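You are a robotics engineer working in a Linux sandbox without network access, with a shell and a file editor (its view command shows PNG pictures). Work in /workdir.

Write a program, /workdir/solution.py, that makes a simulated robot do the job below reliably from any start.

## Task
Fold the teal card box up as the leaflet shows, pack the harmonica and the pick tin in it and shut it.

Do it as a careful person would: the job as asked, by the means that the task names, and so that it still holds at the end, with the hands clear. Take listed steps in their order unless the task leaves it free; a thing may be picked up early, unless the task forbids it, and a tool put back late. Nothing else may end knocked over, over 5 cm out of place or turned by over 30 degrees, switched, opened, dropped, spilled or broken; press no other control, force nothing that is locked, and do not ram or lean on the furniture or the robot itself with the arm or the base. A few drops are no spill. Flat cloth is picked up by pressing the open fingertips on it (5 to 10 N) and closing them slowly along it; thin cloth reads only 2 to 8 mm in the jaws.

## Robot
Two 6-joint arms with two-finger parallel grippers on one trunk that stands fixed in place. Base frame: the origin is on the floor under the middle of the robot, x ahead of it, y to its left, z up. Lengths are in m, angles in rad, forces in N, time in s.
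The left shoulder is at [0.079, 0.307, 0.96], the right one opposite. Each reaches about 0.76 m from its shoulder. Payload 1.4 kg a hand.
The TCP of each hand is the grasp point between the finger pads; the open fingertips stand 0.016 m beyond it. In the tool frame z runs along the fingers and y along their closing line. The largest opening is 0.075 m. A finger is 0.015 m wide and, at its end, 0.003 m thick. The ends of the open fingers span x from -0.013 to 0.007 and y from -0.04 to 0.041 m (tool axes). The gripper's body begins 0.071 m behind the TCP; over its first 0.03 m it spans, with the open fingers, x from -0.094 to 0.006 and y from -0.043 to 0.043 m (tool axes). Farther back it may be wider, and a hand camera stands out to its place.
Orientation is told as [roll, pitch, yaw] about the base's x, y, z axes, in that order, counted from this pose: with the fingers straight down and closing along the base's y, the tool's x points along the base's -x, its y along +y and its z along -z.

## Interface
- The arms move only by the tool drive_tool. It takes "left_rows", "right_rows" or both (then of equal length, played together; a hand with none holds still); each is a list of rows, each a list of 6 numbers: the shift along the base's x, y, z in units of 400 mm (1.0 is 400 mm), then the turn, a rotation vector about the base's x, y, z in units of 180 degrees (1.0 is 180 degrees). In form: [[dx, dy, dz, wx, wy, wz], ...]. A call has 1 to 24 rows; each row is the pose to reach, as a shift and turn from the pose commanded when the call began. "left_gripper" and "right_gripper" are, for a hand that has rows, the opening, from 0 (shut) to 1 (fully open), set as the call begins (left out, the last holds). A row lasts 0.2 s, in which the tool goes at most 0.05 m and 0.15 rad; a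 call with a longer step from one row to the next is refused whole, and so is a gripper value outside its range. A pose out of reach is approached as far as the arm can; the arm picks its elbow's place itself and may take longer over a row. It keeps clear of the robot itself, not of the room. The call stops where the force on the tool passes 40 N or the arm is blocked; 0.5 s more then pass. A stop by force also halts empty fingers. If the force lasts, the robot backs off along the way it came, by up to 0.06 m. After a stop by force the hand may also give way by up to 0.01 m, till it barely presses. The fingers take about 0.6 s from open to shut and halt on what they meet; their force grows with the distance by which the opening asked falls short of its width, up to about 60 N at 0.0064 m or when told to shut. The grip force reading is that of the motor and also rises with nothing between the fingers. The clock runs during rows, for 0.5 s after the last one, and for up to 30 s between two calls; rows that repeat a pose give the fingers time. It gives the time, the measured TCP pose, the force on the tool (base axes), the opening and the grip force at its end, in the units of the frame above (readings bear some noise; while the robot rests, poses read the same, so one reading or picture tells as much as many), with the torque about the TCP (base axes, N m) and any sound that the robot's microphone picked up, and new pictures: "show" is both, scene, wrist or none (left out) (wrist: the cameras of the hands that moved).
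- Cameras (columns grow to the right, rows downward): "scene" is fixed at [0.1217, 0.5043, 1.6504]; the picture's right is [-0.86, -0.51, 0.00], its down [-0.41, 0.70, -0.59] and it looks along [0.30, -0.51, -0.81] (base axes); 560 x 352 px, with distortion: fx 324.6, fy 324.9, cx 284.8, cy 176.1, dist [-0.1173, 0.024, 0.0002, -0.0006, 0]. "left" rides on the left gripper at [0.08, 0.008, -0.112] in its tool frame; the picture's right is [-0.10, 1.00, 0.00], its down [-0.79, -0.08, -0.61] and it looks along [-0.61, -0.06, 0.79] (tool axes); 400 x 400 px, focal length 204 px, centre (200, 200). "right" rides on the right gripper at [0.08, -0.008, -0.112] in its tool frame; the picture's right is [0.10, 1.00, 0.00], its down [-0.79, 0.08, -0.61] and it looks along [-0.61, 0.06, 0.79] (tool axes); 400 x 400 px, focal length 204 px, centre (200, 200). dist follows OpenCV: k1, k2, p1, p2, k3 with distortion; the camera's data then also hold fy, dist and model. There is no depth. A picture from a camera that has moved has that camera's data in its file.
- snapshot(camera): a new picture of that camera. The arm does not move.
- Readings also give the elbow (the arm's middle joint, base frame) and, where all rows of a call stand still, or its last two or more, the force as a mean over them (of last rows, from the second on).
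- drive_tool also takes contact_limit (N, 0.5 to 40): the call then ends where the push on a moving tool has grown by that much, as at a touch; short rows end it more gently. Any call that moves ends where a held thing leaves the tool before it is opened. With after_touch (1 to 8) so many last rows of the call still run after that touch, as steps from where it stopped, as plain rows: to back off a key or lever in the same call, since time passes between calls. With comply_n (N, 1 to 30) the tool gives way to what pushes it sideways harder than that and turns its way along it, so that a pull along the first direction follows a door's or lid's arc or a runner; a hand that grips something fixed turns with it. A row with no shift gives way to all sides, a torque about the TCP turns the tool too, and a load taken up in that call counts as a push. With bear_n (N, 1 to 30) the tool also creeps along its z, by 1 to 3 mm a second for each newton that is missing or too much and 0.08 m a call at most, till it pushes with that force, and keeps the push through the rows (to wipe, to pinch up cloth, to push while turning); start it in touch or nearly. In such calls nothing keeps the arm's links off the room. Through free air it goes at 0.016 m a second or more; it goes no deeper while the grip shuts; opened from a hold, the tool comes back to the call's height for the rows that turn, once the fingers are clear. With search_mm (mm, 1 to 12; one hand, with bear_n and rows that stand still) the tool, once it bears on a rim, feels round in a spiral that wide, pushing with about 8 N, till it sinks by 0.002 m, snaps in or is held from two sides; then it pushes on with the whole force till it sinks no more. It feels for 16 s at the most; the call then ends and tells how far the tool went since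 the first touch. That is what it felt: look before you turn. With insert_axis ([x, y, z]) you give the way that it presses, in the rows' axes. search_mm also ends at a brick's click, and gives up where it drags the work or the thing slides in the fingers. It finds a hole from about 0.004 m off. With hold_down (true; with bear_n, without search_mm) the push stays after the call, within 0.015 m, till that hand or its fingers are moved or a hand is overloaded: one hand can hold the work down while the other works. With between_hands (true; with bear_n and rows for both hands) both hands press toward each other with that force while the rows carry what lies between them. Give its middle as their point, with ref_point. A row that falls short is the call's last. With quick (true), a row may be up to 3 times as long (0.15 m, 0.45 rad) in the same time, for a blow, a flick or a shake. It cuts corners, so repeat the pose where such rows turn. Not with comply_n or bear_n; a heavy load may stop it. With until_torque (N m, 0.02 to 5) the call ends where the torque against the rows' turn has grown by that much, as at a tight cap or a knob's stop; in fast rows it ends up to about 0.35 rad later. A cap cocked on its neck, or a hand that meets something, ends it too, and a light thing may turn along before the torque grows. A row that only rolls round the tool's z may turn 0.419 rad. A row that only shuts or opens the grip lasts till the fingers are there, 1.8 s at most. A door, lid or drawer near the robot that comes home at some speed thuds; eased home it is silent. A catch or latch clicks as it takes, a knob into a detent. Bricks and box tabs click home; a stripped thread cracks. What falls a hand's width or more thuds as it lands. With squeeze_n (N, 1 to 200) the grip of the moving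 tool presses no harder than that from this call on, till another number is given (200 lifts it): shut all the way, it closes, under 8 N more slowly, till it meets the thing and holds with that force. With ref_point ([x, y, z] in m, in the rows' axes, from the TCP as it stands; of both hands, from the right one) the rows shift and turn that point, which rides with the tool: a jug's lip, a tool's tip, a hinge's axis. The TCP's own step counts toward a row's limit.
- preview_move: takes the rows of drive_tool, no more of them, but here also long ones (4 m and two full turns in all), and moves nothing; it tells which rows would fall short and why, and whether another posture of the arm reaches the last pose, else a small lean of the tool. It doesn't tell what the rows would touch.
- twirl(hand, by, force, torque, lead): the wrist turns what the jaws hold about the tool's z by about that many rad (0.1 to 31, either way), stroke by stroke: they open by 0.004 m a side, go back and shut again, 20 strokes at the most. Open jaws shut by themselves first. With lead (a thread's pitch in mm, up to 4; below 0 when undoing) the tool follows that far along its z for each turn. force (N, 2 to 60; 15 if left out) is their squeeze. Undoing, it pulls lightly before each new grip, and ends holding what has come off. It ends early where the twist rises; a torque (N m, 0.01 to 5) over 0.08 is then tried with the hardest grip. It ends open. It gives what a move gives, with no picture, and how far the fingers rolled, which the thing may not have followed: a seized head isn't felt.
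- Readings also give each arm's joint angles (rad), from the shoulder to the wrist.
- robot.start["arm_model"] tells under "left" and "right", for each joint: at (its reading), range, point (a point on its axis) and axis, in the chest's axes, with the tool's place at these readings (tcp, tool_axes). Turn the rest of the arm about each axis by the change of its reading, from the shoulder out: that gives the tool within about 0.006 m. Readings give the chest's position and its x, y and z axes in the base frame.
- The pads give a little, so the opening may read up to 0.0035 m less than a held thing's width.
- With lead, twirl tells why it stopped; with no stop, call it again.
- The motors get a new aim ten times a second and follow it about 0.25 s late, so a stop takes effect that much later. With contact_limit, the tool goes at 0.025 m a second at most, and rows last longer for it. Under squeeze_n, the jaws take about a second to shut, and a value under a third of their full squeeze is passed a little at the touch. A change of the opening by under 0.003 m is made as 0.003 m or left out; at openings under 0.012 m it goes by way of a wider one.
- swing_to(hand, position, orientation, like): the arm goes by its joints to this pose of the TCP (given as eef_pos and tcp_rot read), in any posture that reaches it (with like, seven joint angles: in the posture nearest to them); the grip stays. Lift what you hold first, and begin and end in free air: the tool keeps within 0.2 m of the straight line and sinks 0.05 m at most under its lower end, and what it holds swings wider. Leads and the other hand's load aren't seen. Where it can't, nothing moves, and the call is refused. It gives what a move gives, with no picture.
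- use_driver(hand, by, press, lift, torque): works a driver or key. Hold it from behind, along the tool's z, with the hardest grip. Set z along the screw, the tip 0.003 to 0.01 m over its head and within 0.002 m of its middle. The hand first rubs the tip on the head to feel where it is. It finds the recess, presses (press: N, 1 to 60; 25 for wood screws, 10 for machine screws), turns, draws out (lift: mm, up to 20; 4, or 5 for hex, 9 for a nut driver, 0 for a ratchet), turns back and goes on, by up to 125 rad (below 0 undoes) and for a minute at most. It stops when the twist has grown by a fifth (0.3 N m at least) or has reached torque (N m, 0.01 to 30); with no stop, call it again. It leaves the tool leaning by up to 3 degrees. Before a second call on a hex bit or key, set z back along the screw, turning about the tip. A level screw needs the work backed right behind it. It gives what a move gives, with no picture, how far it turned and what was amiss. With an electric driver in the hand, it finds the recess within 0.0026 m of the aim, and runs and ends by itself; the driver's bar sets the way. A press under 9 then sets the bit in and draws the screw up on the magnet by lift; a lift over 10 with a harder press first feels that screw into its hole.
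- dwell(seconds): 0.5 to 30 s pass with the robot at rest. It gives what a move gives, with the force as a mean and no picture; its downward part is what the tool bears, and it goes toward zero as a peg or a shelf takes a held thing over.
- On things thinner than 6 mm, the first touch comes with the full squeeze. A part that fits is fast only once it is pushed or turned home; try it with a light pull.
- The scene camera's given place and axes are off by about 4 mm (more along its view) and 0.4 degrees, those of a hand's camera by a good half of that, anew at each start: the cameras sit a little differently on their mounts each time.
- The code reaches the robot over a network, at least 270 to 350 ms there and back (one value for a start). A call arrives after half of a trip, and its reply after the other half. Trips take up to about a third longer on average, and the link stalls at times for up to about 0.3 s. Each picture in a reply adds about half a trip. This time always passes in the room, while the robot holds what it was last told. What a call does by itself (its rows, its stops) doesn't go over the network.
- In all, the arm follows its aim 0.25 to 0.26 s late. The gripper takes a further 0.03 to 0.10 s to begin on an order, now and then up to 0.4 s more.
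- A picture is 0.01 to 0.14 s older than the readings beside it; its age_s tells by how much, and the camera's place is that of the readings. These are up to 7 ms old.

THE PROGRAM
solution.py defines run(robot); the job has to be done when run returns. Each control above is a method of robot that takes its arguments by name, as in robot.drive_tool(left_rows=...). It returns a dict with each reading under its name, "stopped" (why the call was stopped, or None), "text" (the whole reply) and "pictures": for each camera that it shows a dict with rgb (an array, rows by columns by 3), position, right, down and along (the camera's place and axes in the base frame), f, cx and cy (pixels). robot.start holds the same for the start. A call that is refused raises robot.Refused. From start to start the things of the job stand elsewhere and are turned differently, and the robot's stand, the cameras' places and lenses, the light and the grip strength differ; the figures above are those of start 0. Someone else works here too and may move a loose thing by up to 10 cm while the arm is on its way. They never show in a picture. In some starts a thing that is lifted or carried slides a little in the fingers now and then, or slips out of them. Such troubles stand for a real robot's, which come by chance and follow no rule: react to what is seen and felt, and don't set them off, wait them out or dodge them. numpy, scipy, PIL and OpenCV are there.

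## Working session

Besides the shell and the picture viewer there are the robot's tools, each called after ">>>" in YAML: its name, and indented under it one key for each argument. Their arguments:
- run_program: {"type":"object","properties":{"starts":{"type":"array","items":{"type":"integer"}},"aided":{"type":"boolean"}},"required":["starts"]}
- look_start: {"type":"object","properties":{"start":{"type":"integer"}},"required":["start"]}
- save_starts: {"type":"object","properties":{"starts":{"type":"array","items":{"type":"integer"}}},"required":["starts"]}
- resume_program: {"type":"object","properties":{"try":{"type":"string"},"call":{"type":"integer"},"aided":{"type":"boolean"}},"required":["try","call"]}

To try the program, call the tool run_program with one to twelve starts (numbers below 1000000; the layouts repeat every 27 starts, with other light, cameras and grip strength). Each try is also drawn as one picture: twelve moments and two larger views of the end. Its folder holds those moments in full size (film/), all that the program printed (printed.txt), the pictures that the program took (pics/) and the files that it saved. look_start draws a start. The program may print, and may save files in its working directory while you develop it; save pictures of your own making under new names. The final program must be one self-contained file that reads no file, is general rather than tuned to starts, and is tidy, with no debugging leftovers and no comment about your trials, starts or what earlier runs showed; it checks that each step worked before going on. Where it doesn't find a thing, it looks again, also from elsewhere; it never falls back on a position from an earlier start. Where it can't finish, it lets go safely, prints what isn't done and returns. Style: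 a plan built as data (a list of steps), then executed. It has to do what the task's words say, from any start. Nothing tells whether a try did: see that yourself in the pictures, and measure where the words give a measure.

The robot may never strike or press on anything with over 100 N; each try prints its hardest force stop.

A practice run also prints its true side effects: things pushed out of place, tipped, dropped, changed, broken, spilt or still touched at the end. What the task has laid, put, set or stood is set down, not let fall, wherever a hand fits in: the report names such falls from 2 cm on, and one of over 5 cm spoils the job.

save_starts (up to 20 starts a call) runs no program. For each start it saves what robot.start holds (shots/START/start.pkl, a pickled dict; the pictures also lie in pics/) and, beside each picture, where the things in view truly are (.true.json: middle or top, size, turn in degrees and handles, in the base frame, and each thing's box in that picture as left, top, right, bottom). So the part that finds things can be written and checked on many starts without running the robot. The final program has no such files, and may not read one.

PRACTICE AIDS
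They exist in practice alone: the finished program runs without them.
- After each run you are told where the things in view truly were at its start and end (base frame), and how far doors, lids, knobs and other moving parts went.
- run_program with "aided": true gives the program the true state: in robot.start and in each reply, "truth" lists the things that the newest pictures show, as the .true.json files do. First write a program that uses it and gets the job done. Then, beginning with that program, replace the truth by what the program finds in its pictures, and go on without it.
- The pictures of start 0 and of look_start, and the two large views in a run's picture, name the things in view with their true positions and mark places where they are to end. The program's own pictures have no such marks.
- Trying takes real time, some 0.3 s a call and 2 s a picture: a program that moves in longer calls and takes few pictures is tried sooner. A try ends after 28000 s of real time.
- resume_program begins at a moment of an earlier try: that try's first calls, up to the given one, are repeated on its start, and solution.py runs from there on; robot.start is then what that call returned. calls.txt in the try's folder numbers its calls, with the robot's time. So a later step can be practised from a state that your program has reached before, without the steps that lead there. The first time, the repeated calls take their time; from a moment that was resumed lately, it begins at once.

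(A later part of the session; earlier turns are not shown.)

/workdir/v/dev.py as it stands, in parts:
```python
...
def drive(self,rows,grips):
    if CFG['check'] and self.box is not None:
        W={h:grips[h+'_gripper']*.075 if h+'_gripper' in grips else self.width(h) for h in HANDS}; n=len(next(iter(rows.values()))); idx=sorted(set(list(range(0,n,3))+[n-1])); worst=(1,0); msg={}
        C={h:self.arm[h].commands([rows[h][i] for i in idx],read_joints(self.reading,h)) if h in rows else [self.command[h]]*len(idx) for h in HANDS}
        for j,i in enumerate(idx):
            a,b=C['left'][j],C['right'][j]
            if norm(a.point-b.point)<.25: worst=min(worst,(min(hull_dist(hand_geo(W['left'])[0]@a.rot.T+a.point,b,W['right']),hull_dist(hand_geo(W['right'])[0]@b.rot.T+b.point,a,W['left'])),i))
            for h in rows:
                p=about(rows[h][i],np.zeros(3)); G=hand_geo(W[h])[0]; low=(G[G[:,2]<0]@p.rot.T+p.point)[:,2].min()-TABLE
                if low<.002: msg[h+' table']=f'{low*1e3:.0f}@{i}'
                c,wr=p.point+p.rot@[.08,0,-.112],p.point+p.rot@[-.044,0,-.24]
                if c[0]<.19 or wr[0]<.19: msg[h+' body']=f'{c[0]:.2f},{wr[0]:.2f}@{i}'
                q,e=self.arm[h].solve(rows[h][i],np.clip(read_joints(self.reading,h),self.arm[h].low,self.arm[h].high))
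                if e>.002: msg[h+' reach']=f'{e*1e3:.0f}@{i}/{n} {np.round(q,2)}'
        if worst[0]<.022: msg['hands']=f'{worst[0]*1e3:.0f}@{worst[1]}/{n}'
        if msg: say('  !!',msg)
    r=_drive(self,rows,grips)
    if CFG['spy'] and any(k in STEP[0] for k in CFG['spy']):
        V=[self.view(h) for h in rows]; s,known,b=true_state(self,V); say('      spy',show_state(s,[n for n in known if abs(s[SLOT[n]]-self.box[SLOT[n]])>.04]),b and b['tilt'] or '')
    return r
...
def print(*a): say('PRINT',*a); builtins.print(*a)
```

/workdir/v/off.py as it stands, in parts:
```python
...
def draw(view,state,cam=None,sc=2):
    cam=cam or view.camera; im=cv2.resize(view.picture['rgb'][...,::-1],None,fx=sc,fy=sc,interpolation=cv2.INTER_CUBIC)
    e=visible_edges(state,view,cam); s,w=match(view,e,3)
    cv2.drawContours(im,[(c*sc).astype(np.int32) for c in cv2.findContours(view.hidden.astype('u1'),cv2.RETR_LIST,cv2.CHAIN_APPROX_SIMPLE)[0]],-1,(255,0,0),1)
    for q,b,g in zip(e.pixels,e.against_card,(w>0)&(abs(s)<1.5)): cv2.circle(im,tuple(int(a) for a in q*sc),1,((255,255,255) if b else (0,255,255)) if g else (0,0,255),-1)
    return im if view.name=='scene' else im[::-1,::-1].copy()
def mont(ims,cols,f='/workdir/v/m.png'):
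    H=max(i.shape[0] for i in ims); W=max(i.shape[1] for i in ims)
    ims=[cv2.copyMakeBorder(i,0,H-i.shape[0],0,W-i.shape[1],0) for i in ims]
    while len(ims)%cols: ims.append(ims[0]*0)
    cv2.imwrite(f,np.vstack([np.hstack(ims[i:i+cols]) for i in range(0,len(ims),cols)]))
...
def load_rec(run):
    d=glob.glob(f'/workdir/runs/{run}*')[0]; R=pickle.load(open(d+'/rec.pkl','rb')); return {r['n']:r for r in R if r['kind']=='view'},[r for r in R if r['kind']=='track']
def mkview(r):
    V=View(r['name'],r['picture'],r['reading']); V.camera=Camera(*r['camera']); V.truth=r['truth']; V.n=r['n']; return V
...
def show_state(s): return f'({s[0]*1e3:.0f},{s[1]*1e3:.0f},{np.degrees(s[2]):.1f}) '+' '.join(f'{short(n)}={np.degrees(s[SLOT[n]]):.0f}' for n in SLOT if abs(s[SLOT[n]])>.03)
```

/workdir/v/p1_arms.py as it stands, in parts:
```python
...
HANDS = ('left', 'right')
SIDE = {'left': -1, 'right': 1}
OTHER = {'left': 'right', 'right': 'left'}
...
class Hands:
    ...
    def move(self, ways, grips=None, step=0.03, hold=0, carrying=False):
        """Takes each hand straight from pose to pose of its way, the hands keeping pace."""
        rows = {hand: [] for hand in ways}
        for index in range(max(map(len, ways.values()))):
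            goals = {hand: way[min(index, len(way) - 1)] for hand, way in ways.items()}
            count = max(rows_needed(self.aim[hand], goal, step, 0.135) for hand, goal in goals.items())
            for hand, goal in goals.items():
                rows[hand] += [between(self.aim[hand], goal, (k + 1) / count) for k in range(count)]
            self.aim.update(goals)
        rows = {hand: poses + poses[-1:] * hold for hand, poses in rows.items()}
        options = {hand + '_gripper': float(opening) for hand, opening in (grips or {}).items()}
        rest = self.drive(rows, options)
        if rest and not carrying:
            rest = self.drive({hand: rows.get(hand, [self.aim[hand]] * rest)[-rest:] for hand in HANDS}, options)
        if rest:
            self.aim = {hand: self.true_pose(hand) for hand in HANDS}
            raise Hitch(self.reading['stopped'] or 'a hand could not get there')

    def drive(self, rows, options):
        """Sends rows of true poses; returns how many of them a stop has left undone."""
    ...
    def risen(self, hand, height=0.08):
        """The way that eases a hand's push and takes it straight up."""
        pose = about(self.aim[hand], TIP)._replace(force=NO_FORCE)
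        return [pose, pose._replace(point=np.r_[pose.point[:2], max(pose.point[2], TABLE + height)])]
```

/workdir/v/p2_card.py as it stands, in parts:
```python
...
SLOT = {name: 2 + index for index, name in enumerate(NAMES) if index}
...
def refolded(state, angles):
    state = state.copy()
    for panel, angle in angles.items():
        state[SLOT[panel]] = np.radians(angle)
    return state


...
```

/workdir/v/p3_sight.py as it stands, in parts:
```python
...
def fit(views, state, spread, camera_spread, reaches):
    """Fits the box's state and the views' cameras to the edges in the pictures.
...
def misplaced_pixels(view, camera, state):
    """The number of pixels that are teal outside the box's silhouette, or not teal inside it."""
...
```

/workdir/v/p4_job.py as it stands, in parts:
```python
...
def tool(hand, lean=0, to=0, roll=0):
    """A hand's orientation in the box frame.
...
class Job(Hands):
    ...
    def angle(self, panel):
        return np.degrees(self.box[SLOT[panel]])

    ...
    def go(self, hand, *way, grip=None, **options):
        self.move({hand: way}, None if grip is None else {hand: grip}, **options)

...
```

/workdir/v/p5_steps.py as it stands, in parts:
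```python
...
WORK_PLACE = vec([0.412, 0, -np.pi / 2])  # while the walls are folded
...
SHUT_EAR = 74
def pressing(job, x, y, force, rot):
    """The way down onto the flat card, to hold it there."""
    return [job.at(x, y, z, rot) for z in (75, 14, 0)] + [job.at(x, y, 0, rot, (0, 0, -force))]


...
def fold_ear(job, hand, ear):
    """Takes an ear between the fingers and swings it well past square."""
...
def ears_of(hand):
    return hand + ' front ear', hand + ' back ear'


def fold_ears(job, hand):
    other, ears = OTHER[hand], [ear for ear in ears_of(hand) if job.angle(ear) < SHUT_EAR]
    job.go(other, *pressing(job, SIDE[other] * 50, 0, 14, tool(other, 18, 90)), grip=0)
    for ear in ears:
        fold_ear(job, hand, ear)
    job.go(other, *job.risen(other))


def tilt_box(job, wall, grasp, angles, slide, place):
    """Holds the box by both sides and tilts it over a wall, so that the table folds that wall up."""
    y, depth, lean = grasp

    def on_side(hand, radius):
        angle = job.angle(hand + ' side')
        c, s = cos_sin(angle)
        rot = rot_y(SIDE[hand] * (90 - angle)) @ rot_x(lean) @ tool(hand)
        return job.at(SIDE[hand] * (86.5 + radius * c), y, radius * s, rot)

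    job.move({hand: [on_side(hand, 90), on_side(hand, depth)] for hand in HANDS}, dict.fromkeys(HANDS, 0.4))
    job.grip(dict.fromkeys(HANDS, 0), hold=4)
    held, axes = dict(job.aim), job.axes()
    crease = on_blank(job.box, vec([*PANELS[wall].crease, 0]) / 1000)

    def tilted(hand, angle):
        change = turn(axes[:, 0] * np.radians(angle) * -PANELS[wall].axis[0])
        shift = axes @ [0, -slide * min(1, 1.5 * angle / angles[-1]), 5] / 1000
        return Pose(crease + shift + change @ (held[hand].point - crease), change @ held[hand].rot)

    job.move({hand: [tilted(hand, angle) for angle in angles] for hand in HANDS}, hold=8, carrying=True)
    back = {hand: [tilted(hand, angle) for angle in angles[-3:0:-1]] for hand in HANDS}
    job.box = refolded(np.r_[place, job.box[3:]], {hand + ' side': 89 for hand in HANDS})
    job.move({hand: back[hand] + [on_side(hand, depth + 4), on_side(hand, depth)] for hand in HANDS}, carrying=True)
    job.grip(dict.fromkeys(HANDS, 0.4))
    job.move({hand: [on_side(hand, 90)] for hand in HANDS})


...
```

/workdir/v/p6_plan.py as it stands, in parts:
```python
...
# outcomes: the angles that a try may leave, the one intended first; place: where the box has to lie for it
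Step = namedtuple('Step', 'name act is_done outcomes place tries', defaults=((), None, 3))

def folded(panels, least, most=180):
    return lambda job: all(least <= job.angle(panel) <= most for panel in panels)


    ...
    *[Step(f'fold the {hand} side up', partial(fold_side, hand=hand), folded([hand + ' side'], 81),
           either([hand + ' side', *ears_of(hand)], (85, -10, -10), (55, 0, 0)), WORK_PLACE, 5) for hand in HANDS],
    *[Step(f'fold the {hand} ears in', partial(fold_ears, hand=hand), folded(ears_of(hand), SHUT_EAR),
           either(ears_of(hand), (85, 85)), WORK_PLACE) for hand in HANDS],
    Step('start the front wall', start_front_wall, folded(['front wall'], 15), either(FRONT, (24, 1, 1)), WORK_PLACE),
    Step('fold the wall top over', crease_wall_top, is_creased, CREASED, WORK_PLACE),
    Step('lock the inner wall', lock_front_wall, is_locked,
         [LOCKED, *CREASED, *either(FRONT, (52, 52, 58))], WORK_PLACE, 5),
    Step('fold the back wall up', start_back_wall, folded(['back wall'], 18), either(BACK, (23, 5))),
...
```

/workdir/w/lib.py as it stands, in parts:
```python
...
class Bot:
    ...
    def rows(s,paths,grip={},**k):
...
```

```bash
cd /workdir; grep -E '^==|TRUE|err ' runs/104_start150/log.txt | sed -n '/right ears in/,/fold the left wing/p' | cut -c1-150; sed -n '/== .179. fold the back wall up/,/fold the left wing/p' runs/104_start150/log.txt | grep -v 'TRUE\|err ' | cut -c1-170 | head -40
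```

```text
== [118] fold the right ears in (real 387s)
   TRUE (432,-8,269.0) rs=84 ls=80 rfe=84 lfe=82 rbe=85 lbe=68  
   err (-15.7,-0.4,0.6) lbe+17 [0.8s] share 0.97
== [136] start the front wall (real 461s)
   TRUE (428,-2,-90.0) rs=84 ls=85 rfe=83 lfe=81 rbe=85 lbe=68 fw=24  
   err (-15.6,-0.5,0.1) lfe+4 lbe+16 [0.9s] share 0.96
== [145] fold the wall top over (real 501s)
   TRUE (428,-2,-90.0) rs=84 ls=85 rfe=84 lfe=83 rbe=85 lbe=68 fw=50 wt=48 iw=7  
   err (-16.2,0.5,0.1) lbe+14 fw+3 wt-4 [3.1s] share 0.97
== [157] lock the inner wall (real 544s)
   TRUE (430,-3,-90.0) rs=89 ls=89 rfe=90 lfe=90 rbe=85 lbe=69 fw=89 wt=87 iw=92  
   err (-18.5,-0.7,-0.2) lbe+11 [1.8s] share 0.96
== [179] fold the back wall up (real 617s)
   TRUE (385,0,-90.0) rs=89 ls=89 rfe=90 lfe=90 rbe=85 lbe=72 fw=89 wt=87 iw=92 l=17  
   err (-17.3,-0.4,0.4) lbe+5 [0.9s] share 0.98
== [191] fold the back wall up (real 676s)
   TRUE (382,0,-90.0) rs=89 ls=89 rfe=90 lfe=90 rbe=85 lbe=76 fw=89 wt=90 iw=89 bw=4 l=18  
   err (-17.2,-0.5,0.3) l-3 [0.8s] share 0.97
== [203] fold the back wall up (real 727s)
   TRUE (383,0,-90.0) rs=89 ls=89 rfe=90 lfe=90 rbe=85 lbe=84 fw=89 wt=89 iw=90 l=18  
   err (-17.5,-0.6,0.3) lbe-5 [0.7s] share 0.96
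== [215] fold the left wing (real 773s)
== [179] fold the back wall up (real 617s)
#180 392s l -86,26,21 aim -87,25,20 f 0,0,0 w29.9 | r 86,26,22 aim 87,25,20 f 0,0,0 w29.9 | 
#181 394s l -87,25,20 aim -87,25,20 f 0,0,0 w2.0 | r 86,26,22 aim 87,25,20 f 0,0,0 w2.0 | 
#182 400s l -85,45,65 aim -87,17,42 f 0,0,0 w2.0 | r 84,48,71 aim 87,17,42 f 0,0,0 w2.0 | 
#183 403s l -86,26,22 aim -87,25,20 f 0,0,0 w2.0 | r 87,27,25 aim 87,25,20 f 0,0,0 w2.0 | 
#184 405s l -86,26,22 aim -87,25,20 f 0,0,0 w30.2 | r 87,26,24 aim 87,25,20 f 0,0,0 w30.2 | 
#185 407s l -88,24,86 aim -88,25,90 f 0,0,0 w30.2 | r 90,24,87 aim 88,25,90 f 0,0,0 w30.2 | 
#186 410s l -54,-52,52 aim -56,-53,49 f 0,0,0 w0.0 | r 55,-53,50 aim 56,-53,49 f 0,0,0 w0.0 | 
#187 412s l -55,-55,48 aim -56,-53,48 f 0,0,-15 w0.0 | r 58,-54,46 aim 56,-53,48 f 0,0,-15 w0.0 | 
#188 414s l -55,-54,72 aim -56,-53,75 f 0,0,0 w0.0 | r 56,-54,73 aim 56,-53,75 f 0,0,0 w0.0 | 
#189 417s l -89,60,181 aim -90,60,180 f 0,0,0 w0.0 | r 89,-1,176 aim 90,-0,180 f 0,0,0 w0.0 | 
== [191] fold the back wall up (real 676s)
#192 423s l -86,27,23 aim -87,25,20 f 0,0,0 w29.9 | r 86,26,22 aim 87,25,20 f 0,0,0 w29.9 | 
#193 425s l -87,27,21 aim -87,25,20 f 0,0,0 w2.0 | r 86,25,22 aim 87,25,20 f 0,0,0 w2.0 | 
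#194 430s l -86,41,63 aim -87,17,42 f 0,0,0 w2.0 | r 84,44,69 aim 87,17,42 f 0,0,0 w2.0 | 
#195 434s l -86,25,22 aim -87,25,20 f 0,0,0 w2.0 | r 87,25,22 aim 87,25,20 f 0,0,0 w2.0 | 
#196 436s l -86,25,22 aim -87,25,20 f 0,0,0 w30.2 | r 87,25,21 aim 87,25,20 f 0,0,0 w30.2 | 
#197 437s l -88,25,86 aim -88,25,90 f 0,0,0 w30.2 | r 90,23,87 aim 88,25,90 f 0,0,0 w30.2 | 
#198 440s l -55,-51,52 aim -56,-53,49 f 0,0,0 w0.0 | r 55,-52,50 aim 56,-53,49 f 0,0,0 w0.0 | 
#199 442s l -56,-55,47 aim -56,-53,48 f 0,0,-15 w0.0 | r 57,-53,46 aim 56,-53,48 f 0,0,-15 w0.0 | 
#200 444s l -55,-54,72 aim -56,-53,75 f 0,0,0 w0.0 | r 56,-54,73 aim 56,-53,75 f 0,0,0 w0.0 | 
#201 448s l -89,60,180 aim -90,60,180 f 0,0,0 w0.0 | r 89,-1,176 aim 90,-0,180 f 0,0,0 w0.0 | 
== [203] fold the back wall up (real 727s)
#204 453s l -87,27,23 aim -87,25,20 f 0,0,0 w29.9 | r 86,25,21 aim 87,25,20 f 0,0,0 w29.9 | 
#205 455s l -87,26,22 aim -87,25,20 f 0,0,0 w2.3 | r 86,25,21 aim 87,25,20 f 0,0,0 w2.0 | 
#206 461s l -86,33,53 aim -87,17,42 f 0,0,0 w2.0 | r 85,35,58 aim 87,17,42 f 0,0,0 w2.0 | 
#207 464s l -86,25,22 aim -87,25,20 f 0,0,0 w2.0 | r 87,25,22 aim 87,25,20 f 0,0,0 w2.0 | 
#208 466s l -86,25,22 aim -87,25,20 f 0,0,0 w30.2 | r 87,25,21 aim 87,25,20 f 0,0,0 w30.2 | 
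#209 468s l -89,24,87 aim -88,25,90 f 0,0,0 w30.2 | r 89,24,87 aim 88,25,90 f 0,0,0 w30.2 | 
#210 471s l -54,-51,52 aim -56,-53,49 f 0,0,0 w0.0 | r 55,-53,51 aim 56,-53,49 f 0,0,0 w0.0 | 
#211 473s l -55,-55,47 aim -56,-53,48 f 0,0,-15 w0.0 | r 57,-54,46 aim 56,-53,48 f 0,0,-15 w0.0 | 
#212 475s l -56,-55,73 aim -56,-53,75 f 0,0,0 w0.0 | r 55,-53,72 aim 56,-53,75 f 0,0,0 w0.0 | 
#213 479s l -89,60,181 aim -90,60,180 f 0,0,0 w0.0 | r 90,-1,176 aim 90,-0,180 f 0,0,0 w0.0 | 
== [215] fold the left wing (real 773s)
```

```bash
cd /workdir; sed -n '/== .* fold the left side up/,/start the front wall/p' runs/104_start150/log.txt | grep -E '^==|TRUE|err |^#1[0-3]|!!' | cut -c1-150; cat v/t8.py; grep -h 'TRUE' runs/09[0-9]*/log.txt runs/08[6-9]*/log.txt runs/10*/log.txt | grep 'fw=2' | grep -o '[lr][bf]e=[0-9-]*' | sort | uniq -c | tr '\n' ' '
```

```text
== [62] fold the left side up (real 194s)
   TRUE (434,-15,270.0) ls=84 lfe=-7 lbe=-7  
   err (-16.3,-1.2,0.2) rbe+4 [2.4s] share 1.00
== [81] fold the right side up (real 247s)
   TRUE (434,-8,270.0) rs=83 ls=84 lfe=-7 lbe=-7  
   err (-17.2,1.2,0.6) [2.8s] share 1.00
== [100] fold the left ears in (real 307s)
#101 199s r 53,-1,-1 aim 50,0,0 f 0,0,-14 w0.0 | 
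#102 203s l -92,-88,25 aim -94,-89,22 f 0,0,0 w44.7 | 
#103 204s l -74,-86,24 aim -76,-87,22 f 0,0,0 w5.2 | 
#104 209s l -69,-25,21 aim -71,-22,22 f 0,0,0 w5.5 | 
#105 212s l -70,-26,21 aim -71,-22,22 f 0,0,0 w2.6 | 
#106 215s l -53,-52,23 aim -53,-52,22 f 0,0,0 w11.6 | 
#107 216s l -55,-52,76 aim -53,-52,80 f 0,0,0 w29.6 | 
#108 220s l -92,89,25 aim -94,89,22 f 0,0,0 w44.7 | 
#109 222s l -93,88,24 aim -94,89,22 f 0,0,0 w5.2 | 
#110 227s l -67,27,20 aim -71,22,22 f 0,0,0 w5.2 | 
#111 228s l -70,25,21 aim -71,22,22 f 0,0,0 w5.2 | 
#112 232s l -70,25,20 aim -71,22,22 f 0,0,0 w2.0 | 
#113 234s l -53,51,18 aim -53,52,22 f 0,0,0 w11.3 | 
#114 236s l -54,52,75 aim -53,52,80 f 0,0,0 w30.2 | 
#115 238s r 51,-1,76 aim 50,0,80 f 0,0,0 w0.0 | 
#116 242s l -88,60,176 aim -89,61,180 f 0,0,0 w0.0 | r 89,-0,178 aim 90,-1,180 f 0,0,0 w0.0 | 
   TRUE (434,-7,270.0) rs=83 ls=79 lfe=82 lbe=85  
   err (-16.1,-0.0,0.5) [0.8s] share 1.00
== [118] fold the right ears in (real 387s)
#119 248s l -54,1,-2 aim -50,-0,0 f 0,0,-14 w0.0 | 
#120 251s r 89,-90,24 aim 90,-89,22 f 0,0,0 w45.5 | 
#121 253s r 75,-89,22 aim 76,-87,22 f 0,0,0 w4.9 | 
#122 258s r 68,-18,23 aim 72,-22,22 f 0,0,0 w5.2 | 
#123 261s r 66,-19,23 aim 72,-22,22 f 0,0,0 w2.0 | 
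#124 264s r 55,-51,23 aim 54,-52,22 f 0,0,0 w11.0 | 
#125 265s r 55,-52,77 aim 54,-52,80 f 0,0,0 w30.2 | 
#126 269s r 89,90,26 aim 90,89,22 f 0,0,0 w45.2 | 
#127 270s r 88,90,26 aim 90,89,22 f 0,0,0 w6.1 | 
#128 276s r 65,29,24 aim 72,22,22 f 0,0,0 w5.2 | 
#129 277s r 68,27,24 aim 72,22,22 f 0,0,0 w5.2 | 
#130 280s r 70,25,24 aim 72,22,22 f 0,0,0 w2.3 | 
#131 283s r 49,52,22 aim 54,52,22 f 0,0,0 w11.3 | 
#132 284s r 52,50,76 aim 54,52,80 f 0,0,0 w30.2 | 
#133 286s l -50,-0,76 aim -50,-0,80 f 0,0,0 w0.0 | 
#134 290s l -89,61,177 aim -89,61,180 f 0,0,0 w0.0 | r 88,-1,177 aim 90,-1,180 f 0,0,0 w0.0 | 
   TRUE (432,-8,269.0) rs=84 ls=80 rfe=84 lfe=82 rbe=85 lbe=68  
   err (-15.7,-0.4,0.6) lbe+17 [0.8s] share 0.97
== [136] start the front wall (real 461s)
import pickle,numpy as np,cv2,sys,glob
R=[r for r in pickle.load(open(glob.glob(f'/workdir/runs/{sys.argv[1]}*/rec.pkl')[0],'rb')) if r['kind']=='view' and str(r['n']) in sys.argv[2:]]
ims=[]
for r in R:
    im=cv2.resize(np.array(r['picture']['rgb']).astype('uint8'),(400,400)); cv2.putText(im,f"{r['n']}{r['name'][0]}",(2,14),0,.55,(255,255,0)); ims.append(im)
while len(ims)%3: ims.append(ims[0]*0)
cv2.imwrite('/workdir/v/m.png',np.vstack([np.hstack(ims[i:i+3]) for i in range(0,len(ims),3)])[:,:,::-1])
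      1 lbe=68       1 lbe=77       3 lbe=80       4 lbe=81       2 lbe=83       2 lbe=84       1 lbe=85       1 lbe=86       1 lfe=81       4 lfe=82       8 lfe=83       2 lfe=84       1 rbe=83       5 rbe=84       5 rbe=85       4 rbe=86       1 rfe=81       4 rfe=82      10 rfe=83 
```

```bash
cd /workdir; sed -i "s/V=\[self.view(h) for h in rows\]; s,known,b=true_state/V=[self.view(h) for h in CFG.get('cams',rows)]; s,known,b=true_state/" v/dev.py; v/mk "resume='auto',spy=['right ears'],cams=['scene','right'],stop='start the front'"
```

```text
(no output)
```

>>> resume_program:
  try: "104_start150"
  call: 118
  aided: true

```text
start 150: the program ran to its end; ended at 307 s after 48 calls; force stops 0; side effects: none; picture: runs/105_start150/film.png
truly, at the start (base frame, m): teal card box middle [0.483, -0.065, 0.751], turned -66.0 degrees; harmonica middle [0.505, 0.283, 0.76], turned 7.0 degrees; teal card box inside top [0.484, -0.064, 0.753], turned -66.0 degrees; pick tin middle [0.502, -0.263, 0.759], turned -94.0 degrees; teal card box left front ear middle [0.362, 0.002, 0.751], turned to -0.0 degrees (shut 90.0, open 0.0); teal card box left side middle [0.438, 0.035, 0.751], turned to -0.0 degrees (shut 90.0, open 0.0); teal card box left back ear middle [0.51, 0.068, 0.751], turned to 0.0 degrees (shut 90.0, open 0.0); teal card box front wall middle [0.409, -0.098, 0.751], turned to -0.0 degrees (shut 90.0, open 0.0); teal card box wall top middle [0.385, -0.109, 0.751], turned to -0.0 degrees (shut 90.0, open 0.0); teal card box inner wall middle [0.361, -0.12, 0.751], turned to -0.0 degrees (shut 90.0, open 0.0); teal card box left lid wing middle [0.586, 0.09, 0.751], turned to 0.0 degrees (shut 90.0, open 0.0); teal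 card box back wall middle [0.556, -0.032, 0.751], turned to -0.0 degrees (shut 90.0, open 0.0); teal card box lid middle [0.624, -0.002, 0.751], turned to -0.0 degrees (shut 90.0, open 0.0); teal card box right front ear middle [0.452, -0.199, 0.751], turned to -0.0 degrees (shut 90.0, open 0.0); teal card box right side middle [0.528, -0.166, 0.751], turned to -0.0 degrees (shut 90.0, open 0.0); red plug middle [0.612, -0.483, 0.757], turned 90.0 degrees
truly, at the end (base frame, m): teal card box middle [0.431, -0.008, 0.751], turned -91.0 degrees; harmonica middle [0.505, 0.283, 0.76], turned 7.0 degrees; teal card box inside top [0.432, -0.008, 0.753], turned -91.0 degrees; pick tin middle [0.502, -0.263, 0.759], turned -94.0 degrees; teal card box left back ear middle [0.495, 0.057, 0.779], turned to 67.6 degrees (shut 90.0, open 0.0); teal card box right side middle [0.428, -0.097, 0.775], turned to 83.8 degrees (shut 90.0, open 0.0); teal card box right front ear middle [0.374, -0.067, 0.778], turned to 85.7 degrees (shut 90.0, open 0.0); teal card box left side middle [0.433, 0.083, 0.775], turned to 78.4 degrees (shut 90.0, open 0.0); teal card box right back ear middle [0.485, -0.072, 0.778], turned to 84.9 degrees (shut 90.0, open 0.0); teal card box left front ear middle [0.375, 0.056, 0.78], turned to 82.0 degrees (shut 90.0, open 0.0); teal card box left lid wing middle [0.591, 0.087, 0.752], turned to 0.1 degrees (shut 90.0, open 0.0); teal card box back wall middle [0.511, -0.01, 0.752], turned to 0.1 degrees (shut 90.0, open 0.0); teal card box front wall middle [0.35, -0.006, 0.752], turned to 0.1 degrees (shut 90.0, open 0.0); teal card box lid middle [0.586, -0.012, 0.752], turned to -0.1 degrees (shut 90.0, open 0.0); teal card box wall top middle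 [0.323, -0.006, 0.752], turned to -0.0 degrees (shut 90.0, open 0.0); teal card box right lid wing middle [0.586, -0.111, 0.752], turned to 0.1 degrees (shut 90.0, open 0.0)
truly, parts that move: teal card box left front ear turns from 90 (shut) to 0 (open) degrees: -0 at the start, -20.5 to 145.8 on the way, 82 at the end; teal card box left side turns from 90 (shut) to 0 (open) degrees: -0 at the start, -0 to 143.5 on the way, 78.4 at the end; teal card box left back ear turns from 90 (shut) to 0 (open) degrees: 0 at the start, -20.4 to 149.2 on the way, 67.6 at the end; teal card box front wall turns from 90 (shut) to 0 (open) degrees: -0 at the start, -0 to 0.2 on the way, 0.1 at the end; teal card box wall top turns from 90 (shut) to 0 (open) degrees: -0 at the start, -0 to -0 on the way, -0 at the end; teal card box inner wall turns from 90 (shut) to 0 (open) degrees: -0 at the start, -0 to -0 on the way, -0 at the end; teal card box left lid wing turns from 90 (shut) to 0 (open) degrees: 0 at the start, 0 to 0.1 on the way, 0.1 at the end; teal card box back wall turns from 90 (shut) to 0 (open) degrees: -0 at the start, -0 to 0.2 on the way, 0.1 at the end
```

```bash
cd /workdir; v/L 105 . 150
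```

```text
##### /workdir/runs/105_start150
resume /workdir/runs/104_start150/state_118.pkl
== [118] fold the right ears in (real 0s)
#119 247s l -53,1,-2 aim -50,-0,0 f 0,0,-14 w0.0 | 
      spy (434,-7,270.0) lbe=70 
#122 252s r 89,-89,24 aim 90,-89,22 f 0,0,0 w45.5 | 
      spy (434,-7,270.0) lbe=70 
#125 254s r 75,-88,23 aim 76,-87,22 f 0,0,0 w4.9 | 
      spy (434,-7,270.0) rs=89 ls=81 rfe=18 lbe=70 
#128 260s r 67,-18,23 aim 72,-22,22 f 0,0,0 w5.2 | 
      spy (433,-7,270.0) rfe=147 lbe=70 
#131 264s r 66,-22,22 aim 72,-22,22 f 0,0,0 w2.0 | 
      spy (431,-8,269.0) rs=88 rfe=148 lbe=69 
#134 268s r 55,-51,23 aim 54,-52,22 f 0,0,0 w11.0 | 
      spy (431,-8,269.0) rs=79 rfe=93 lbe=69 
#137 271s r 55,-52,78 aim 54,-52,80 f 0,0,0 w30.2 | 
      spy (431,-8,269.0) rs=79 rfe=86 lbe=69 
#140 276s r 88,90,26 aim 90,89,22 f 0,0,0 w45.2 | 
      spy (431,-8,269.0) rs=79 rfe=86 lbe=68 
#143 278s r 89,89,24 aim 90,89,22 f 0,0,0 w4.3 | 
      spy (431,-8,269.0) rs=86 rfe=86 rbe=3 lbe=68 
#146 285s r 66,25,22 aim 72,22,22 f 0,0,0 w4.6 | 
#147 286s r 69,23,23 aim 72,22,22 f 0,0,0 w4.6 | 
      spy (431,-8,269.0) rs=91 rfe=86 rbe=148 lbe=68 
#150 291s r 70,21,23 aim 72,22,22 f 0,0,0 w2.0 | 
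      spy (431,-8,269.0) rs=90 rfe=86 rbe=151 lbe=68 
#153 294s r 50,53,21 aim 54,52,22 f 0,0,0 w11.0 | 
      spy (431,-8,269.0) rs=85 rfe=86 rbe=85 lbe=68 
#156 297s r 52,49,75 aim 54,52,80 f 0,0,0 w30.2 | 
      spy (431,-8,269.0) rfe=86 rbe=85 lbe=68 
#159 300s l -49,-2,76 aim -50,-0,80 f 0,0,0 w0.0 | 
      spy (431,-8,269.0) rfe=86 rbe=85 lbe=68 
#162 304s l -89,60,178 aim -89,61,180 f 0,0,0 w0.0 | r 88,-1,177 aim 90,-1,180 f 0,0,0 w0.0 | 
      spy (431,-8,269.0) rfe=86 rbe=85 lbe=68 
   TRUE (431,-8,269.0) rs=84 ls=78 rfe=86 lfe=82 rbe=85 lbe=68  
   err (-15.8,-0.7,-0.1) lbe+18 [0.8s] share 0.98
real 143s
```

```bash
cd /workdir; cat > v/e1.py <<'EOF'
exec(open('/workdir/v/off.py').read())
V,T=load_rec('104_start150')
def judged(views,state,loose):
    spread = np.r_[0.01, 0.01, 0.05, [0.1 if name in loose else 0.04 for name in SLOT]]
    r=fit(views,state,spread,(0.0016, 0.006), (10, 7, 5, 3, 2))
    return r,sum(misplaced_pixels(view, camera, r.state) for view, camera in zip(views, r.cameras))
ims=[]
for t in T:
    if t['step'] in('fold the right ears in','start the front wall','lock the inner wall'):
        views=[mkview(V[n]) for n in t['ns']]
        for a in (85,75,65):
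            r,w=judged(views,refolded(t['result'],{'left back ear':a}),['left back ear'])
            print(t['step'],a,round(r.merit,1),w,r.doubtful,show_state(r.state))
        if not ims: ims=[draw(v,t['result'],None,3)[450:1200,200:1100] for v in views]
mont([cv2.resize(i,None,fx=.7,fy=.7,interpolation=cv2.INTER_AREA) for i in ims],2)
EOF
python3 v/e1.py
```

```text
fold the right ears in 85 688.2 3747 [] (416,-8,269.6) rs=83 ls=79 rfe=85 lfe=84 rbe=87 lbe=72 iw=3
fold the right ears in 75 691.9 3747 [] (416,-8,269.6) rs=83 ls=79 rfe=85 lfe=84 rbe=87 lbe=71 iw=3
fold the right ears in 65 694.3 3747 [] (416,-8,269.6) rs=83 ls=79 rfe=85 lfe=84 rbe=87 lbe=68 iw=3
start the front wall 85 674.7 3552 [] (412,-2,-89.9) rs=84 ls=84 rfe=86 lfe=85 rbe=87 lbe=73 fw=25 iw=2
start the front wall 75 676.0 3552 [] (412,-2,-89.9) rs=84 ls=84 rfe=86 lfe=85 rbe=87 lbe=71 fw=25 iw=2
start the front wall 65 699.0 3537 [] (412,-2,-89.9) rs=84 ls=84 rfe=86 lfe=85 rbe=87 lbe=67 fw=25 iw=2
lock the inner wall 85 678.8 3213 [] (413,-4,-90.2) rs=89 ls=88 rfe=90 lfe=90 rbe=87 lbe=74 fw=87 wt=87 iw=91
lock the inner wall 75 685.8 3211 [] (413,-4,-90.2) rs=89 ls=88 rfe=90 lfe=90 rbe=87 lbe=71 fw=87 wt=87 iw=91
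lock the inner wall 65 681.8 3211 [] (413,-4,-90.2) rs=89 ls=88 rfe=90 lfe=90 rbe=87 lbe=68 fw=87 wt=87 iw=91
```

View /workdir/v/m.png

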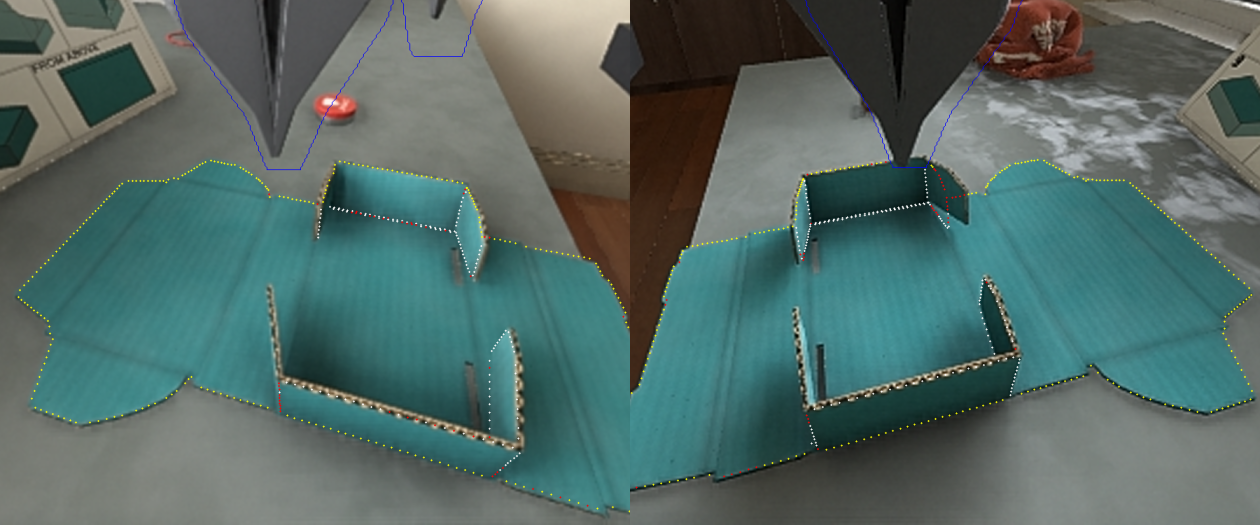

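```bash
cd /workdir; python3 - <<'EOF'
s=open('/workdir/v/p5_steps.py').read()
old=s[s.index("def fold_ears(job, hand):"):s.index("def tilt_box(")]
new='''EARS = [ear for hand in HANDS for ear in ears_of(hand)]


def fold_ears(job):
    """Folds in one side's ears that are still out; tells how all four should then stand."""
    out = {hand: [ear for ear in ears_of(hand) if job.angle(ear) < SHUT_EAR] for hand in HANDS}
    hand = max(HANDS, key=lambda hand: len(out[hand]))
    other = OTHER[hand]
    job.go(other, *pressing(job, SIDE[other] * 50, -16, 14, tool(other, 18, 90)), grip=0)
    for ear in out[hand]:
        fold_ear(job, hand, ear)
    job.go(other, *job.risen(other))
    return [{ear: 85 if ear in out[hand] else job.angle(ear) for ear in EARS}]


'''
s=s.replace(old,new); open('/workdir/v/p5_steps.py','w').write(s)
s=open('/workdir/v/p6_plan.py').read()
old=s[s.index("    *[Step(f'fold the {hand} ears in'"):s.index("    Step('start the front wall'")]
new='''    Step('fold the ears in', fold_ears, folded(EARS, SHUT_EAR),
         [dict.fromkeys(ears_of(hand), 85) for hand in HANDS], WORK_PLACE, 7),
'''
s=s.replace(old,new); open('/workdir/v/p6_plan.py','w').write(s)
EOF
v/mk "resume='auto',first='ears',stop='start the front'"
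```

```text
(no output)
```

>>> resume_program:
  try: "104_start150"
  call: 118
  aided: true

```text
start 150: the program ran to its end; ended at 291 s after 18 calls; force stops 0; side effects: none; picture: runs/106_start150/film.png
truly, at the start (base frame, m): teal card box middle [0.483, -0.065, 0.751], turned -66.0 degrees; harmonica middle [0.505, 0.283, 0.76], turned 7.0 degrees; teal card box inside top [0.484, -0.064, 0.753], turned -66.0 degrees; pick tin middle [0.502, -0.263, 0.759], turned -94.0 degrees; teal card box left front ear middle [0.362, 0.002, 0.751], turned to -0.0 degrees (shut 90.0, open 0.0); teal card box left side middle [0.438, 0.035, 0.751], turned to -0.0 degrees (shut 90.0, open 0.0); teal card box left back ear middle [0.51, 0.068, 0.751], turned to 0.0 degrees (shut 90.0, open 0.0); teal card box front wall middle [0.409, -0.098, 0.751], turned to -0.0 degrees (shut 90.0, open 0.0); teal card box wall top middle [0.385, -0.109, 0.751], turned to -0.0 degrees (shut 90.0, open 0.0); teal card box inner wall middle [0.361, -0.12, 0.751], turned to -0.0 degrees (shut 90.0, open 0.0); teal card box left lid wing middle [0.586, 0.09, 0.751], turned to 0.0 degrees (shut 90.0, open 0.0); teal card box back wall middle [0.556, -0.032, 0.751], turned to -0.0 degrees (shut 90.0, open 0.0); teal card box lid middle [0.624, -0.002, 0.751], turned to -0.0 degrees (shut 90.0, open 0.0); teal card box right front ear middle [0.452, -0.199, 0.751], turned to -0.0 degrees (shut 90.0, open 0.0); teal card box right side middle [0.528, -0.166, 0.751], turned to -0.0 degrees (shut 90.0, open 0.0); red plug middle [0.612, -0.483, 0.757], turned 90.0 degrees
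truly, at the end (base frame, m): teal card box middle [0.43, -0.009, 0.751], turned -92.0 degrees; harmonica middle [0.505, 0.283, 0.76], turned 7.0 degrees; teal card box inside top [0.431, -0.009, 0.753], turned -92.0 degrees; pick tin middle [0.502, -0.263, 0.759], turned -94.0 degrees; teal card box left back ear middle [0.487, 0.054, 0.779], turned to 84.7 degrees (shut 90.0, open 0.0); teal card box right side middle [0.427, -0.098, 0.775], turned to 83.8 degrees (shut 90.0, open 0.0); teal card box right back ear middle [0.483, -0.074, 0.778], turned to 84.3 degrees (shut 90.0, open 0.0); teal card box left side middle [0.433, 0.082, 0.775], turned to 79.2 degrees (shut 90.0, open 0.0); teal card box right front ear middle [0.371, -0.067, 0.778], turned to 83.5 degrees (shut 90.0, open 0.0); teal card box left front ear middle [0.375, 0.055, 0.78], turned to 82.0 degrees (shut 90.0, open 0.0); teal card box left lid wing middle [0.591, 0.084, 0.752], turned to 0.0 degrees (shut 90.0, open 0.0); teal card box back wall middle [0.51, -0.012, 0.752], turned to 0.0 degrees (shut 90.0, open 0.0); teal card box front wall middle [0.349, -0.007, 0.752], turned to 0.3 degrees (shut 90.0, open 0.0); teal card box lid middle [0.585, -0.014, 0.752], turned to -0.0 degrees (shut 90.0, open 0.0); teal card box wall top middle [0.323, -0.006, 0.752], turned to 0.0 degrees (shut 90.0, open 0.0); teal card box right lid wing middle [0.584, -0.113, 0.752], turned to 0.1 degrees (shut 90.0, open 0.0)
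truly, parts that move: teal card box left front ear turns from 90 (shut) to 0 (open) degrees: -0 at the start, -0 to 82.1 on the way, 82 at the end; teal card box left side turns from 90 (shut) to 0 (open) degrees: -0 at the start, -0 to 79.2 on the way, 79.2 at the end; teal card box left back ear turns from 90 (shut) to 0 (open) degrees: 0 at the start, 0 to 84.7 on the way, 84.7 at the end; teal card box front wall turns from 90 (shut) to 0 (open) degrees: -0 at the start, -0 to 0.4 on the way, 0.3 at the end; teal card box wall top turns from 90 (shut) to 0 (open) degrees: -0 at the start, -0 to -0 on the way, 0 at the end; teal card box inner wall turns from 90 (shut) to 0 (open) degrees: -0 at the start, -0 to -0 on the way, 0 at the end; teal card box left lid wing turns from 90 (shut) to 0 (open) degrees: 0 at the start, 0 to 0.1 on the way, 0 at the end; teal card box back wall turns from 90 (shut) to 0 (open) degrees: -0 at the start, -0.1 to 0.1 on the way, 0 at the end
```

```bash
cd /workdir; v/L 106 . 150
```

```text
##### /workdir/runs/106_start150
resume /workdir/runs/104_start150/state_118.pkl
== [118] fold the ears in (real 0s)
#119 247s l -53,-16,-2 aim -50,-16,0 f 0,0,-14 w0.0 | 
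#120 251s r 90,-89,24 aim 90,-89,22 f 0,0,0 w45.5 | 
#121 252s r 75,-89,23 aim 76,-87,22 f 0,0,0 w4.9 | 
#122 257s r 68,-18,23 aim 72,-22,22 f 0,0,0 w5.2 | 
#123 260s r 67,-24,22 aim 72,-22,22 f 0,0,0 w2.0 | 
#124 263s r 55,-52,22 aim 54,-52,22 f 0,0,0 w11.0 | 
#125 264s r 55,-52,77 aim 54,-52,80 f 0,0,0 w30.2 | 
#126 268s r 88,90,26 aim 90,89,22 f 0,0,0 w45.2 | 
#127 270s r 89,90,25 aim 90,89,22 f 0,0,0 w4.3 | 
#128 275s r 66,22,21 aim 72,22,22 f 0,0,0 w4.3 | 
#129 276s r 69,20,22 aim 72,22,22 f 0,0,0 w4.6 | 
#130 280s r 71,18,22 aim 72,22,22 f 0,0,0 w2.0 | 
#131 283s r 50,52,21 aim 54,52,22 f 0,0,0 w11.3 | 
#132 284s r 52,50,75 aim 54,52,80 f 0,0,0 w30.2 | 
#133 286s l -51,-16,76 aim -50,-16,80 f 0,0,0 w0.0 | 
#134 289s l -89,61,180 aim -89,61,180 f 0,0,0 w0.0 | r 88,-0,178 aim 90,-1,180 f 0,0,0 w0.0 | 
   TRUE (430,-9,268.0) rs=84 ls=79 rfe=84 lfe=82 rbe=84 lbe=85  
   err (-15.9,-0.2,0.4) rbe+3 [0.8s] share 0.99
real 98s
```

```bash
cd /workdir; awk '$1>=140 && $1<=215 {printf "%s:%s%s ",$1,$2,($4=="snapshot"?"S":"")}' runs/103_start150/calls.txt; echo; ls runs/103_start150/pics | grep right.png | tr '\n' ' '
```

```text
140:303.0 141:306.2 142:308.9 143:310.4 144:313.9 145:314.2S 146:314.7S 147:319.2 148:322.6 149:323.9 150:325.6 151:329.9 152:332.4 153:334.7 154:336.2 155:338.3 156:340.6 157:340.9S 158:341.4S 159:346.6 160:348.3 161:352.1 162:355.7 163:357.1 164:358.6 165:360.5 166:362.2 167:363.2 168:365.2 169:367.0 170:371.1 171:371.4S 172:372.0S 173:377.8 174:379.4 175:383.1 176:386.8 177:388.3 178:390.1 179:391.4 180:392.4 181:394.2 182:396.1 183:399.8 184:400.2S 185:400.8S 186:406.6 187:408.2 188:411.9 189:415.6 190:417.1 191:418.6 192:420.1 193:422.3 194:423.5 195:424.8 196:426.6 197:428.3 198:430.5 199:432.4 200:434.5 201:436.1 202:438.0 203:439.3 204:441.6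 205:443.3 206:446.6 207:447.0S 208:447.6S 209:453.6 210:455.7 211:460.9 212:464.5 213:466.3 214:467.9 215:470.9 
000_right.png 006_right.png 026_right.png 028_right.png 031_right.png 033_right.png 035_right.png 038_right.png 048_right.png 058_right.png 067_right.png 076_right.png 099_right.png 123_right.png 145_right.png 165_right.png 176_right.png 189_right.png 205_right.png 219_right.png 244_right.png 258_right.png 271_right.png 282_right.png 292_right.png 314_right.png 328_right.png 331_right.png 338_right.png 341_right.png 353_right.png 355_right.png 377_right.png 
```

```bash
cd /workdir; python3 - <<'EOF'
import cv2,numpy as np
ims=[cv2.imread(f'/workdir/runs/103_start150/pics/{n}_right.png')[::-1,::-1][150:400,50:350] for n in ('176','189','205','219')]
cv2.imwrite('/workdir/v/m.png',np.hstack(ims))
EOF
grep -h -B1 'left the tool' runs/09[5-9]*/log.txt runs/10*/log.txt | grep '^#' | grep 'left the tool' | cut -c1-130
```

```text
#174 355s r 24,-40,12 aim 21,-38,13 f 0,0,-4 w21.1 |  stopped in row 3 (right hand): the held thing left the tool; the commanded p
#174 381s r 25,-34,16 aim 21,-29,17 f 0,0,-5 w30.2 |  stopped in row 3 (right hand): the held thing left the tool; the commanded p
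#173 358s r 24,-41,10 aim 21,-38,13 f 0,0,-4 w21.5 |  stopped in row 3 (right hand): the held thing left the tool; the commanded p
#171 355s r 22,-26,28 aim 21,-23,23 f 0,0,-6 w36.0 |  stopped in row 3 (right hand): the held thing left the tool; the commanded p
#173 358s r 24,-32,14 aim 21,-29,17 f 0,0,-5 w30.2 |  stopped in row 2 (right hand): the held thing left the tool; the commanded p
#201 411s r 27,-41,9 aim 21,-38,13 f 0,0,-4 w21.3 |  stopped in row 3 (right hand): the held thing left the tool; the commanded po
#181 393s r 29,-43,10 aim 21,-38,13 f 0,0,-4 w21.1 |  stopped in row 3 (right hand): the held thing left the tool; the commanded p
#231 484s r 27,-34,21 aim 21,-29,17 f 0,0,-5 w30.2 |  stopped in row 3 (right hand): the held thing left the tool; the commanded p
#239 498s l -83,-36,59 aim -76,-31,72 f 0,0,0 w0.0 |  stopped in row 3 (right hand): the held thing left the tool; the commanded p
#194 440s r 25,-42,10 aim 21,-38,13 f 0,0,-4 w20.8 |  stopped in row 3 (right hand): the held thing left the tool; the commanded p
#276 586s r 239,78,56 aim 45,-6,64 f 0,0,0 w0.0 |  stopped in row 6 (right hand): the held thing left the tool; the commanded pose
#290 612s r 217,74,61 aim 45,-6,64 f 0,0,0 w0.0 |  stopped in row 6 (right hand): the held thing left the tool; the commanded pose
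#200 420s r 31,-40,7 aim 21,-29,17 f 0,0,-5 w29.0 |  stopped in row 2 (right hand): the held thing left the tool; the commanded po
#190 395s r 31,-43,6 aim 21,-38,13 f 0,0,-4 w21.1 |  stopped in row 3 (right hand): the held thing left the tool; the commanded po
#263 556s l -129,45,65 aim -23,13,64 f 0,0,0 w0.0 |  stopped in row 9 (left hand): the held thing left the tool; the commanded pos
#172 366s r 26,-42,14 aim 21,-38,13 f 0,0,-4 w19.7 |  stopped in row 3 (right hand): the held thing left the tool; the commanded p
#188 406s r 28,-41,10 aim 21,-38,13 f 0,0,-4 w21.0 |  stopped in row 3 (right hand): the held thing left the tool; the commanded p
#204 445s r 40,-38,8 aim 21,-23,23 f 0,0,-6 w37.4 |  stopped in row 2 (right hand): the held thing left the tool; the commanded po
#200 427s r 27,-42,11 aim 21,-38,13 f 0,0,-4 w19.0 |  stopped in row 3 (right hand): the held thing left the tool; the commanded p
#179 387s r 23,-35,13 aim 21,-38,13 f 0,0,-4 w21.0 |  stopped in row 3 (right hand): the held thing left the tool; the commanded p
#207 441s r 24,-42,13 aim 21,-38,13 f 0,0,-4 w19.4 |  stopped in row 3 (right hand): the held thing left the tool; the commanded p
#54 96s l -261,52,16 aim -292,100,15 f 0,0,0 w0.0 |  stopped in row 4 (left hand): the held thing left the tool; the commanded pos
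#205 425s r 36,-39,5 aim 21,-29,17 f 0,0,-5 w30.0 |  stopped in row 2 (right hand): the held thing left the tool; the commanded po
#166 355s r 26,-42,7 aim 21,-38,13 f 0,0,-4 w19.2 |  stopped in row 3 (right hand): the held thing left the tool; the commanded po
```

View /workdir/v/m.png

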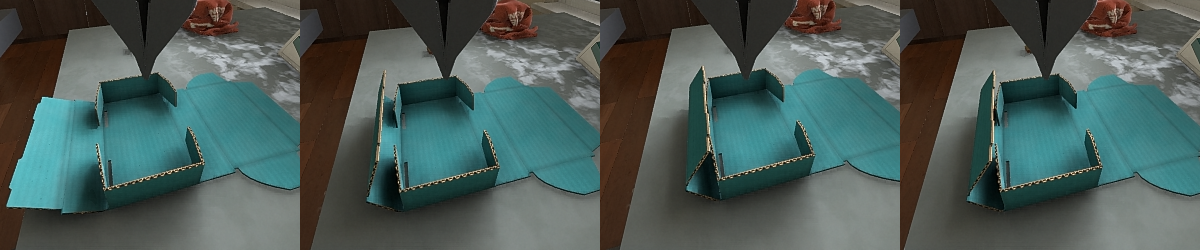

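```bash
cd /workdir; python3 - <<'EOF'
s=open('/workdir/v/p1_arms.py').read()
old=s[s.index("        if rest and not carrying:\n"):s.index("        if rest:\n")]
new='''        for again in range(0 if carrying else 4):
            # Card that gives way between the fingers reads as a thing lost; any other stop gets one more try.
            if rest and (not again or 'left the tool' in str(self.reading['stopped'])):
                rest = self.drive({hand: rows.get(hand, [self.aim[hand]] * rest)[-rest:] for hand in HANDS}, options)
'''
s=s.replace(old,new); open('/workdir/v/p1_arms.py','w').write(s)
EOF
awk 'length>120' v/p[1-6]_*.py; for r in 098 099 102 104; do v/S $r | grep '^##' | sed 's/ wt:.*//'; done | cut -c1-200
```

```text
## 098_start61 2 lay the blank in place; 
## 098_start69 2 lay the blank in place; 2 fold the right side up; 
## 098_start70 3 lay the blank in place; 
## 098_start71 2 lay the blank in place; 
## 098_start73 2 lay the blank in place; 
## 098_start74 6 lay the blank in place; 
## 098_start76 3 lay the blank in place; 
## 098_start77 3 lay the blank in place; 2 fold the right side up; 
## 098_start79 4 lay the blank in place; 2 pack the pick tin; 
## 098_start80 3 fold the right side up; 5 lock the inner wall; 
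## 099_start37 2 pack the harmonica; 
## 099_start69 2 lay the blank in place; 2 fold the right side up; 2 fold the left ears in; 
## 099_start77 3 lay the blank in place; 
## 099_start80 2 lay the blank in place; 2 fold the right side up; 3 pack the pick tin; 2 shut the lid; 
## 102_start108 4 lay the blank in place; 
## 102_start110 3 lay the blank in place; 2 fold the left side up; 
## 102_start112 3 lay the blank in place; 
## 102_start114 3 lay the blank in place; 2 pack the harmonica; 
## 102_start116 4 pack the harmonica; 
## 102_start117 3 lay the blank in place; 
## 102_start119 4 lay the blank in place; 2 fold the left ears in; 2 lock the inner wall; 
## 102_start121 5 lay the blank in place; 
## 102_start122 2 lay the blank in place; 
## 102_start126 4 lay the blank in place; 
## 102_start129 6 lay the blank in place; 
## 102_start132 4 lay the blank in place; 
## 104_start142 2 clear the harmonica away; 2 lay the blank in place; 2 fold the right side up; 
## 104_start150 2 lay the blank in place; 3 fold the back wall up; 
## 104_start151 2 lay the blank in place; 
```

```bash
cd /workdir; python3 - <<'EOF'
s=open('/workdir/v/p6_plan.py').read()
s=s.replace("defaults=((), None, 3))","defaults=((), None, 5))").replace("(55, 0, 0)), WORK_PLACE, 5)","(55, 0, 0)), WORK_PLACE)").replace("(52, 52, 58))], WORK_PLACE, 5)","(52, 52, 58))], WORK_PLACE)")
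open('/workdir/v/p6_plan.py','w').write(s)
EOF
sed -n 1,50p v/p6_plan.py | grep -n 'tries\|WORK_PLACE'; v/mk "resume='auto'"; mkdir -p v/bak2; cp v/p[1-6]_*.py v/bak2
```

```text
6:Step = namedtuple('Step', 'name act is_done outcomes place tries', defaults=((), None, 5))
31:    Step('lay the blank in place', slide_blank, partial(lies_at, place=WORK_PLACE), tries=12),
33:           either([hand + ' side', *ears_of(hand)], (85, -10, -10), (55, 0, 0)), WORK_PLACE) for hand in HANDS],
35:         [dict.fromkeys(ears_of(hand), 85) for hand in HANDS], WORK_PLACE, 7),
36:    Step('start the front wall', start_front_wall, folded(['front wall'], 15), either(FRONT, (24, 1, 1)), WORK_PLACE),
37:    Step('fold the wall top over', crease_wall_top, is_creased, CREASED, WORK_PLACE),
39:         [LOCKED, *CREASED, *either(FRONT, (52, 52, 58))], WORK_PLACE),
45:    *[Step(f'pack the {name}', partial(pack, name=name), partial(is_packed, name=name), tries=6) for name in KINDS],
```

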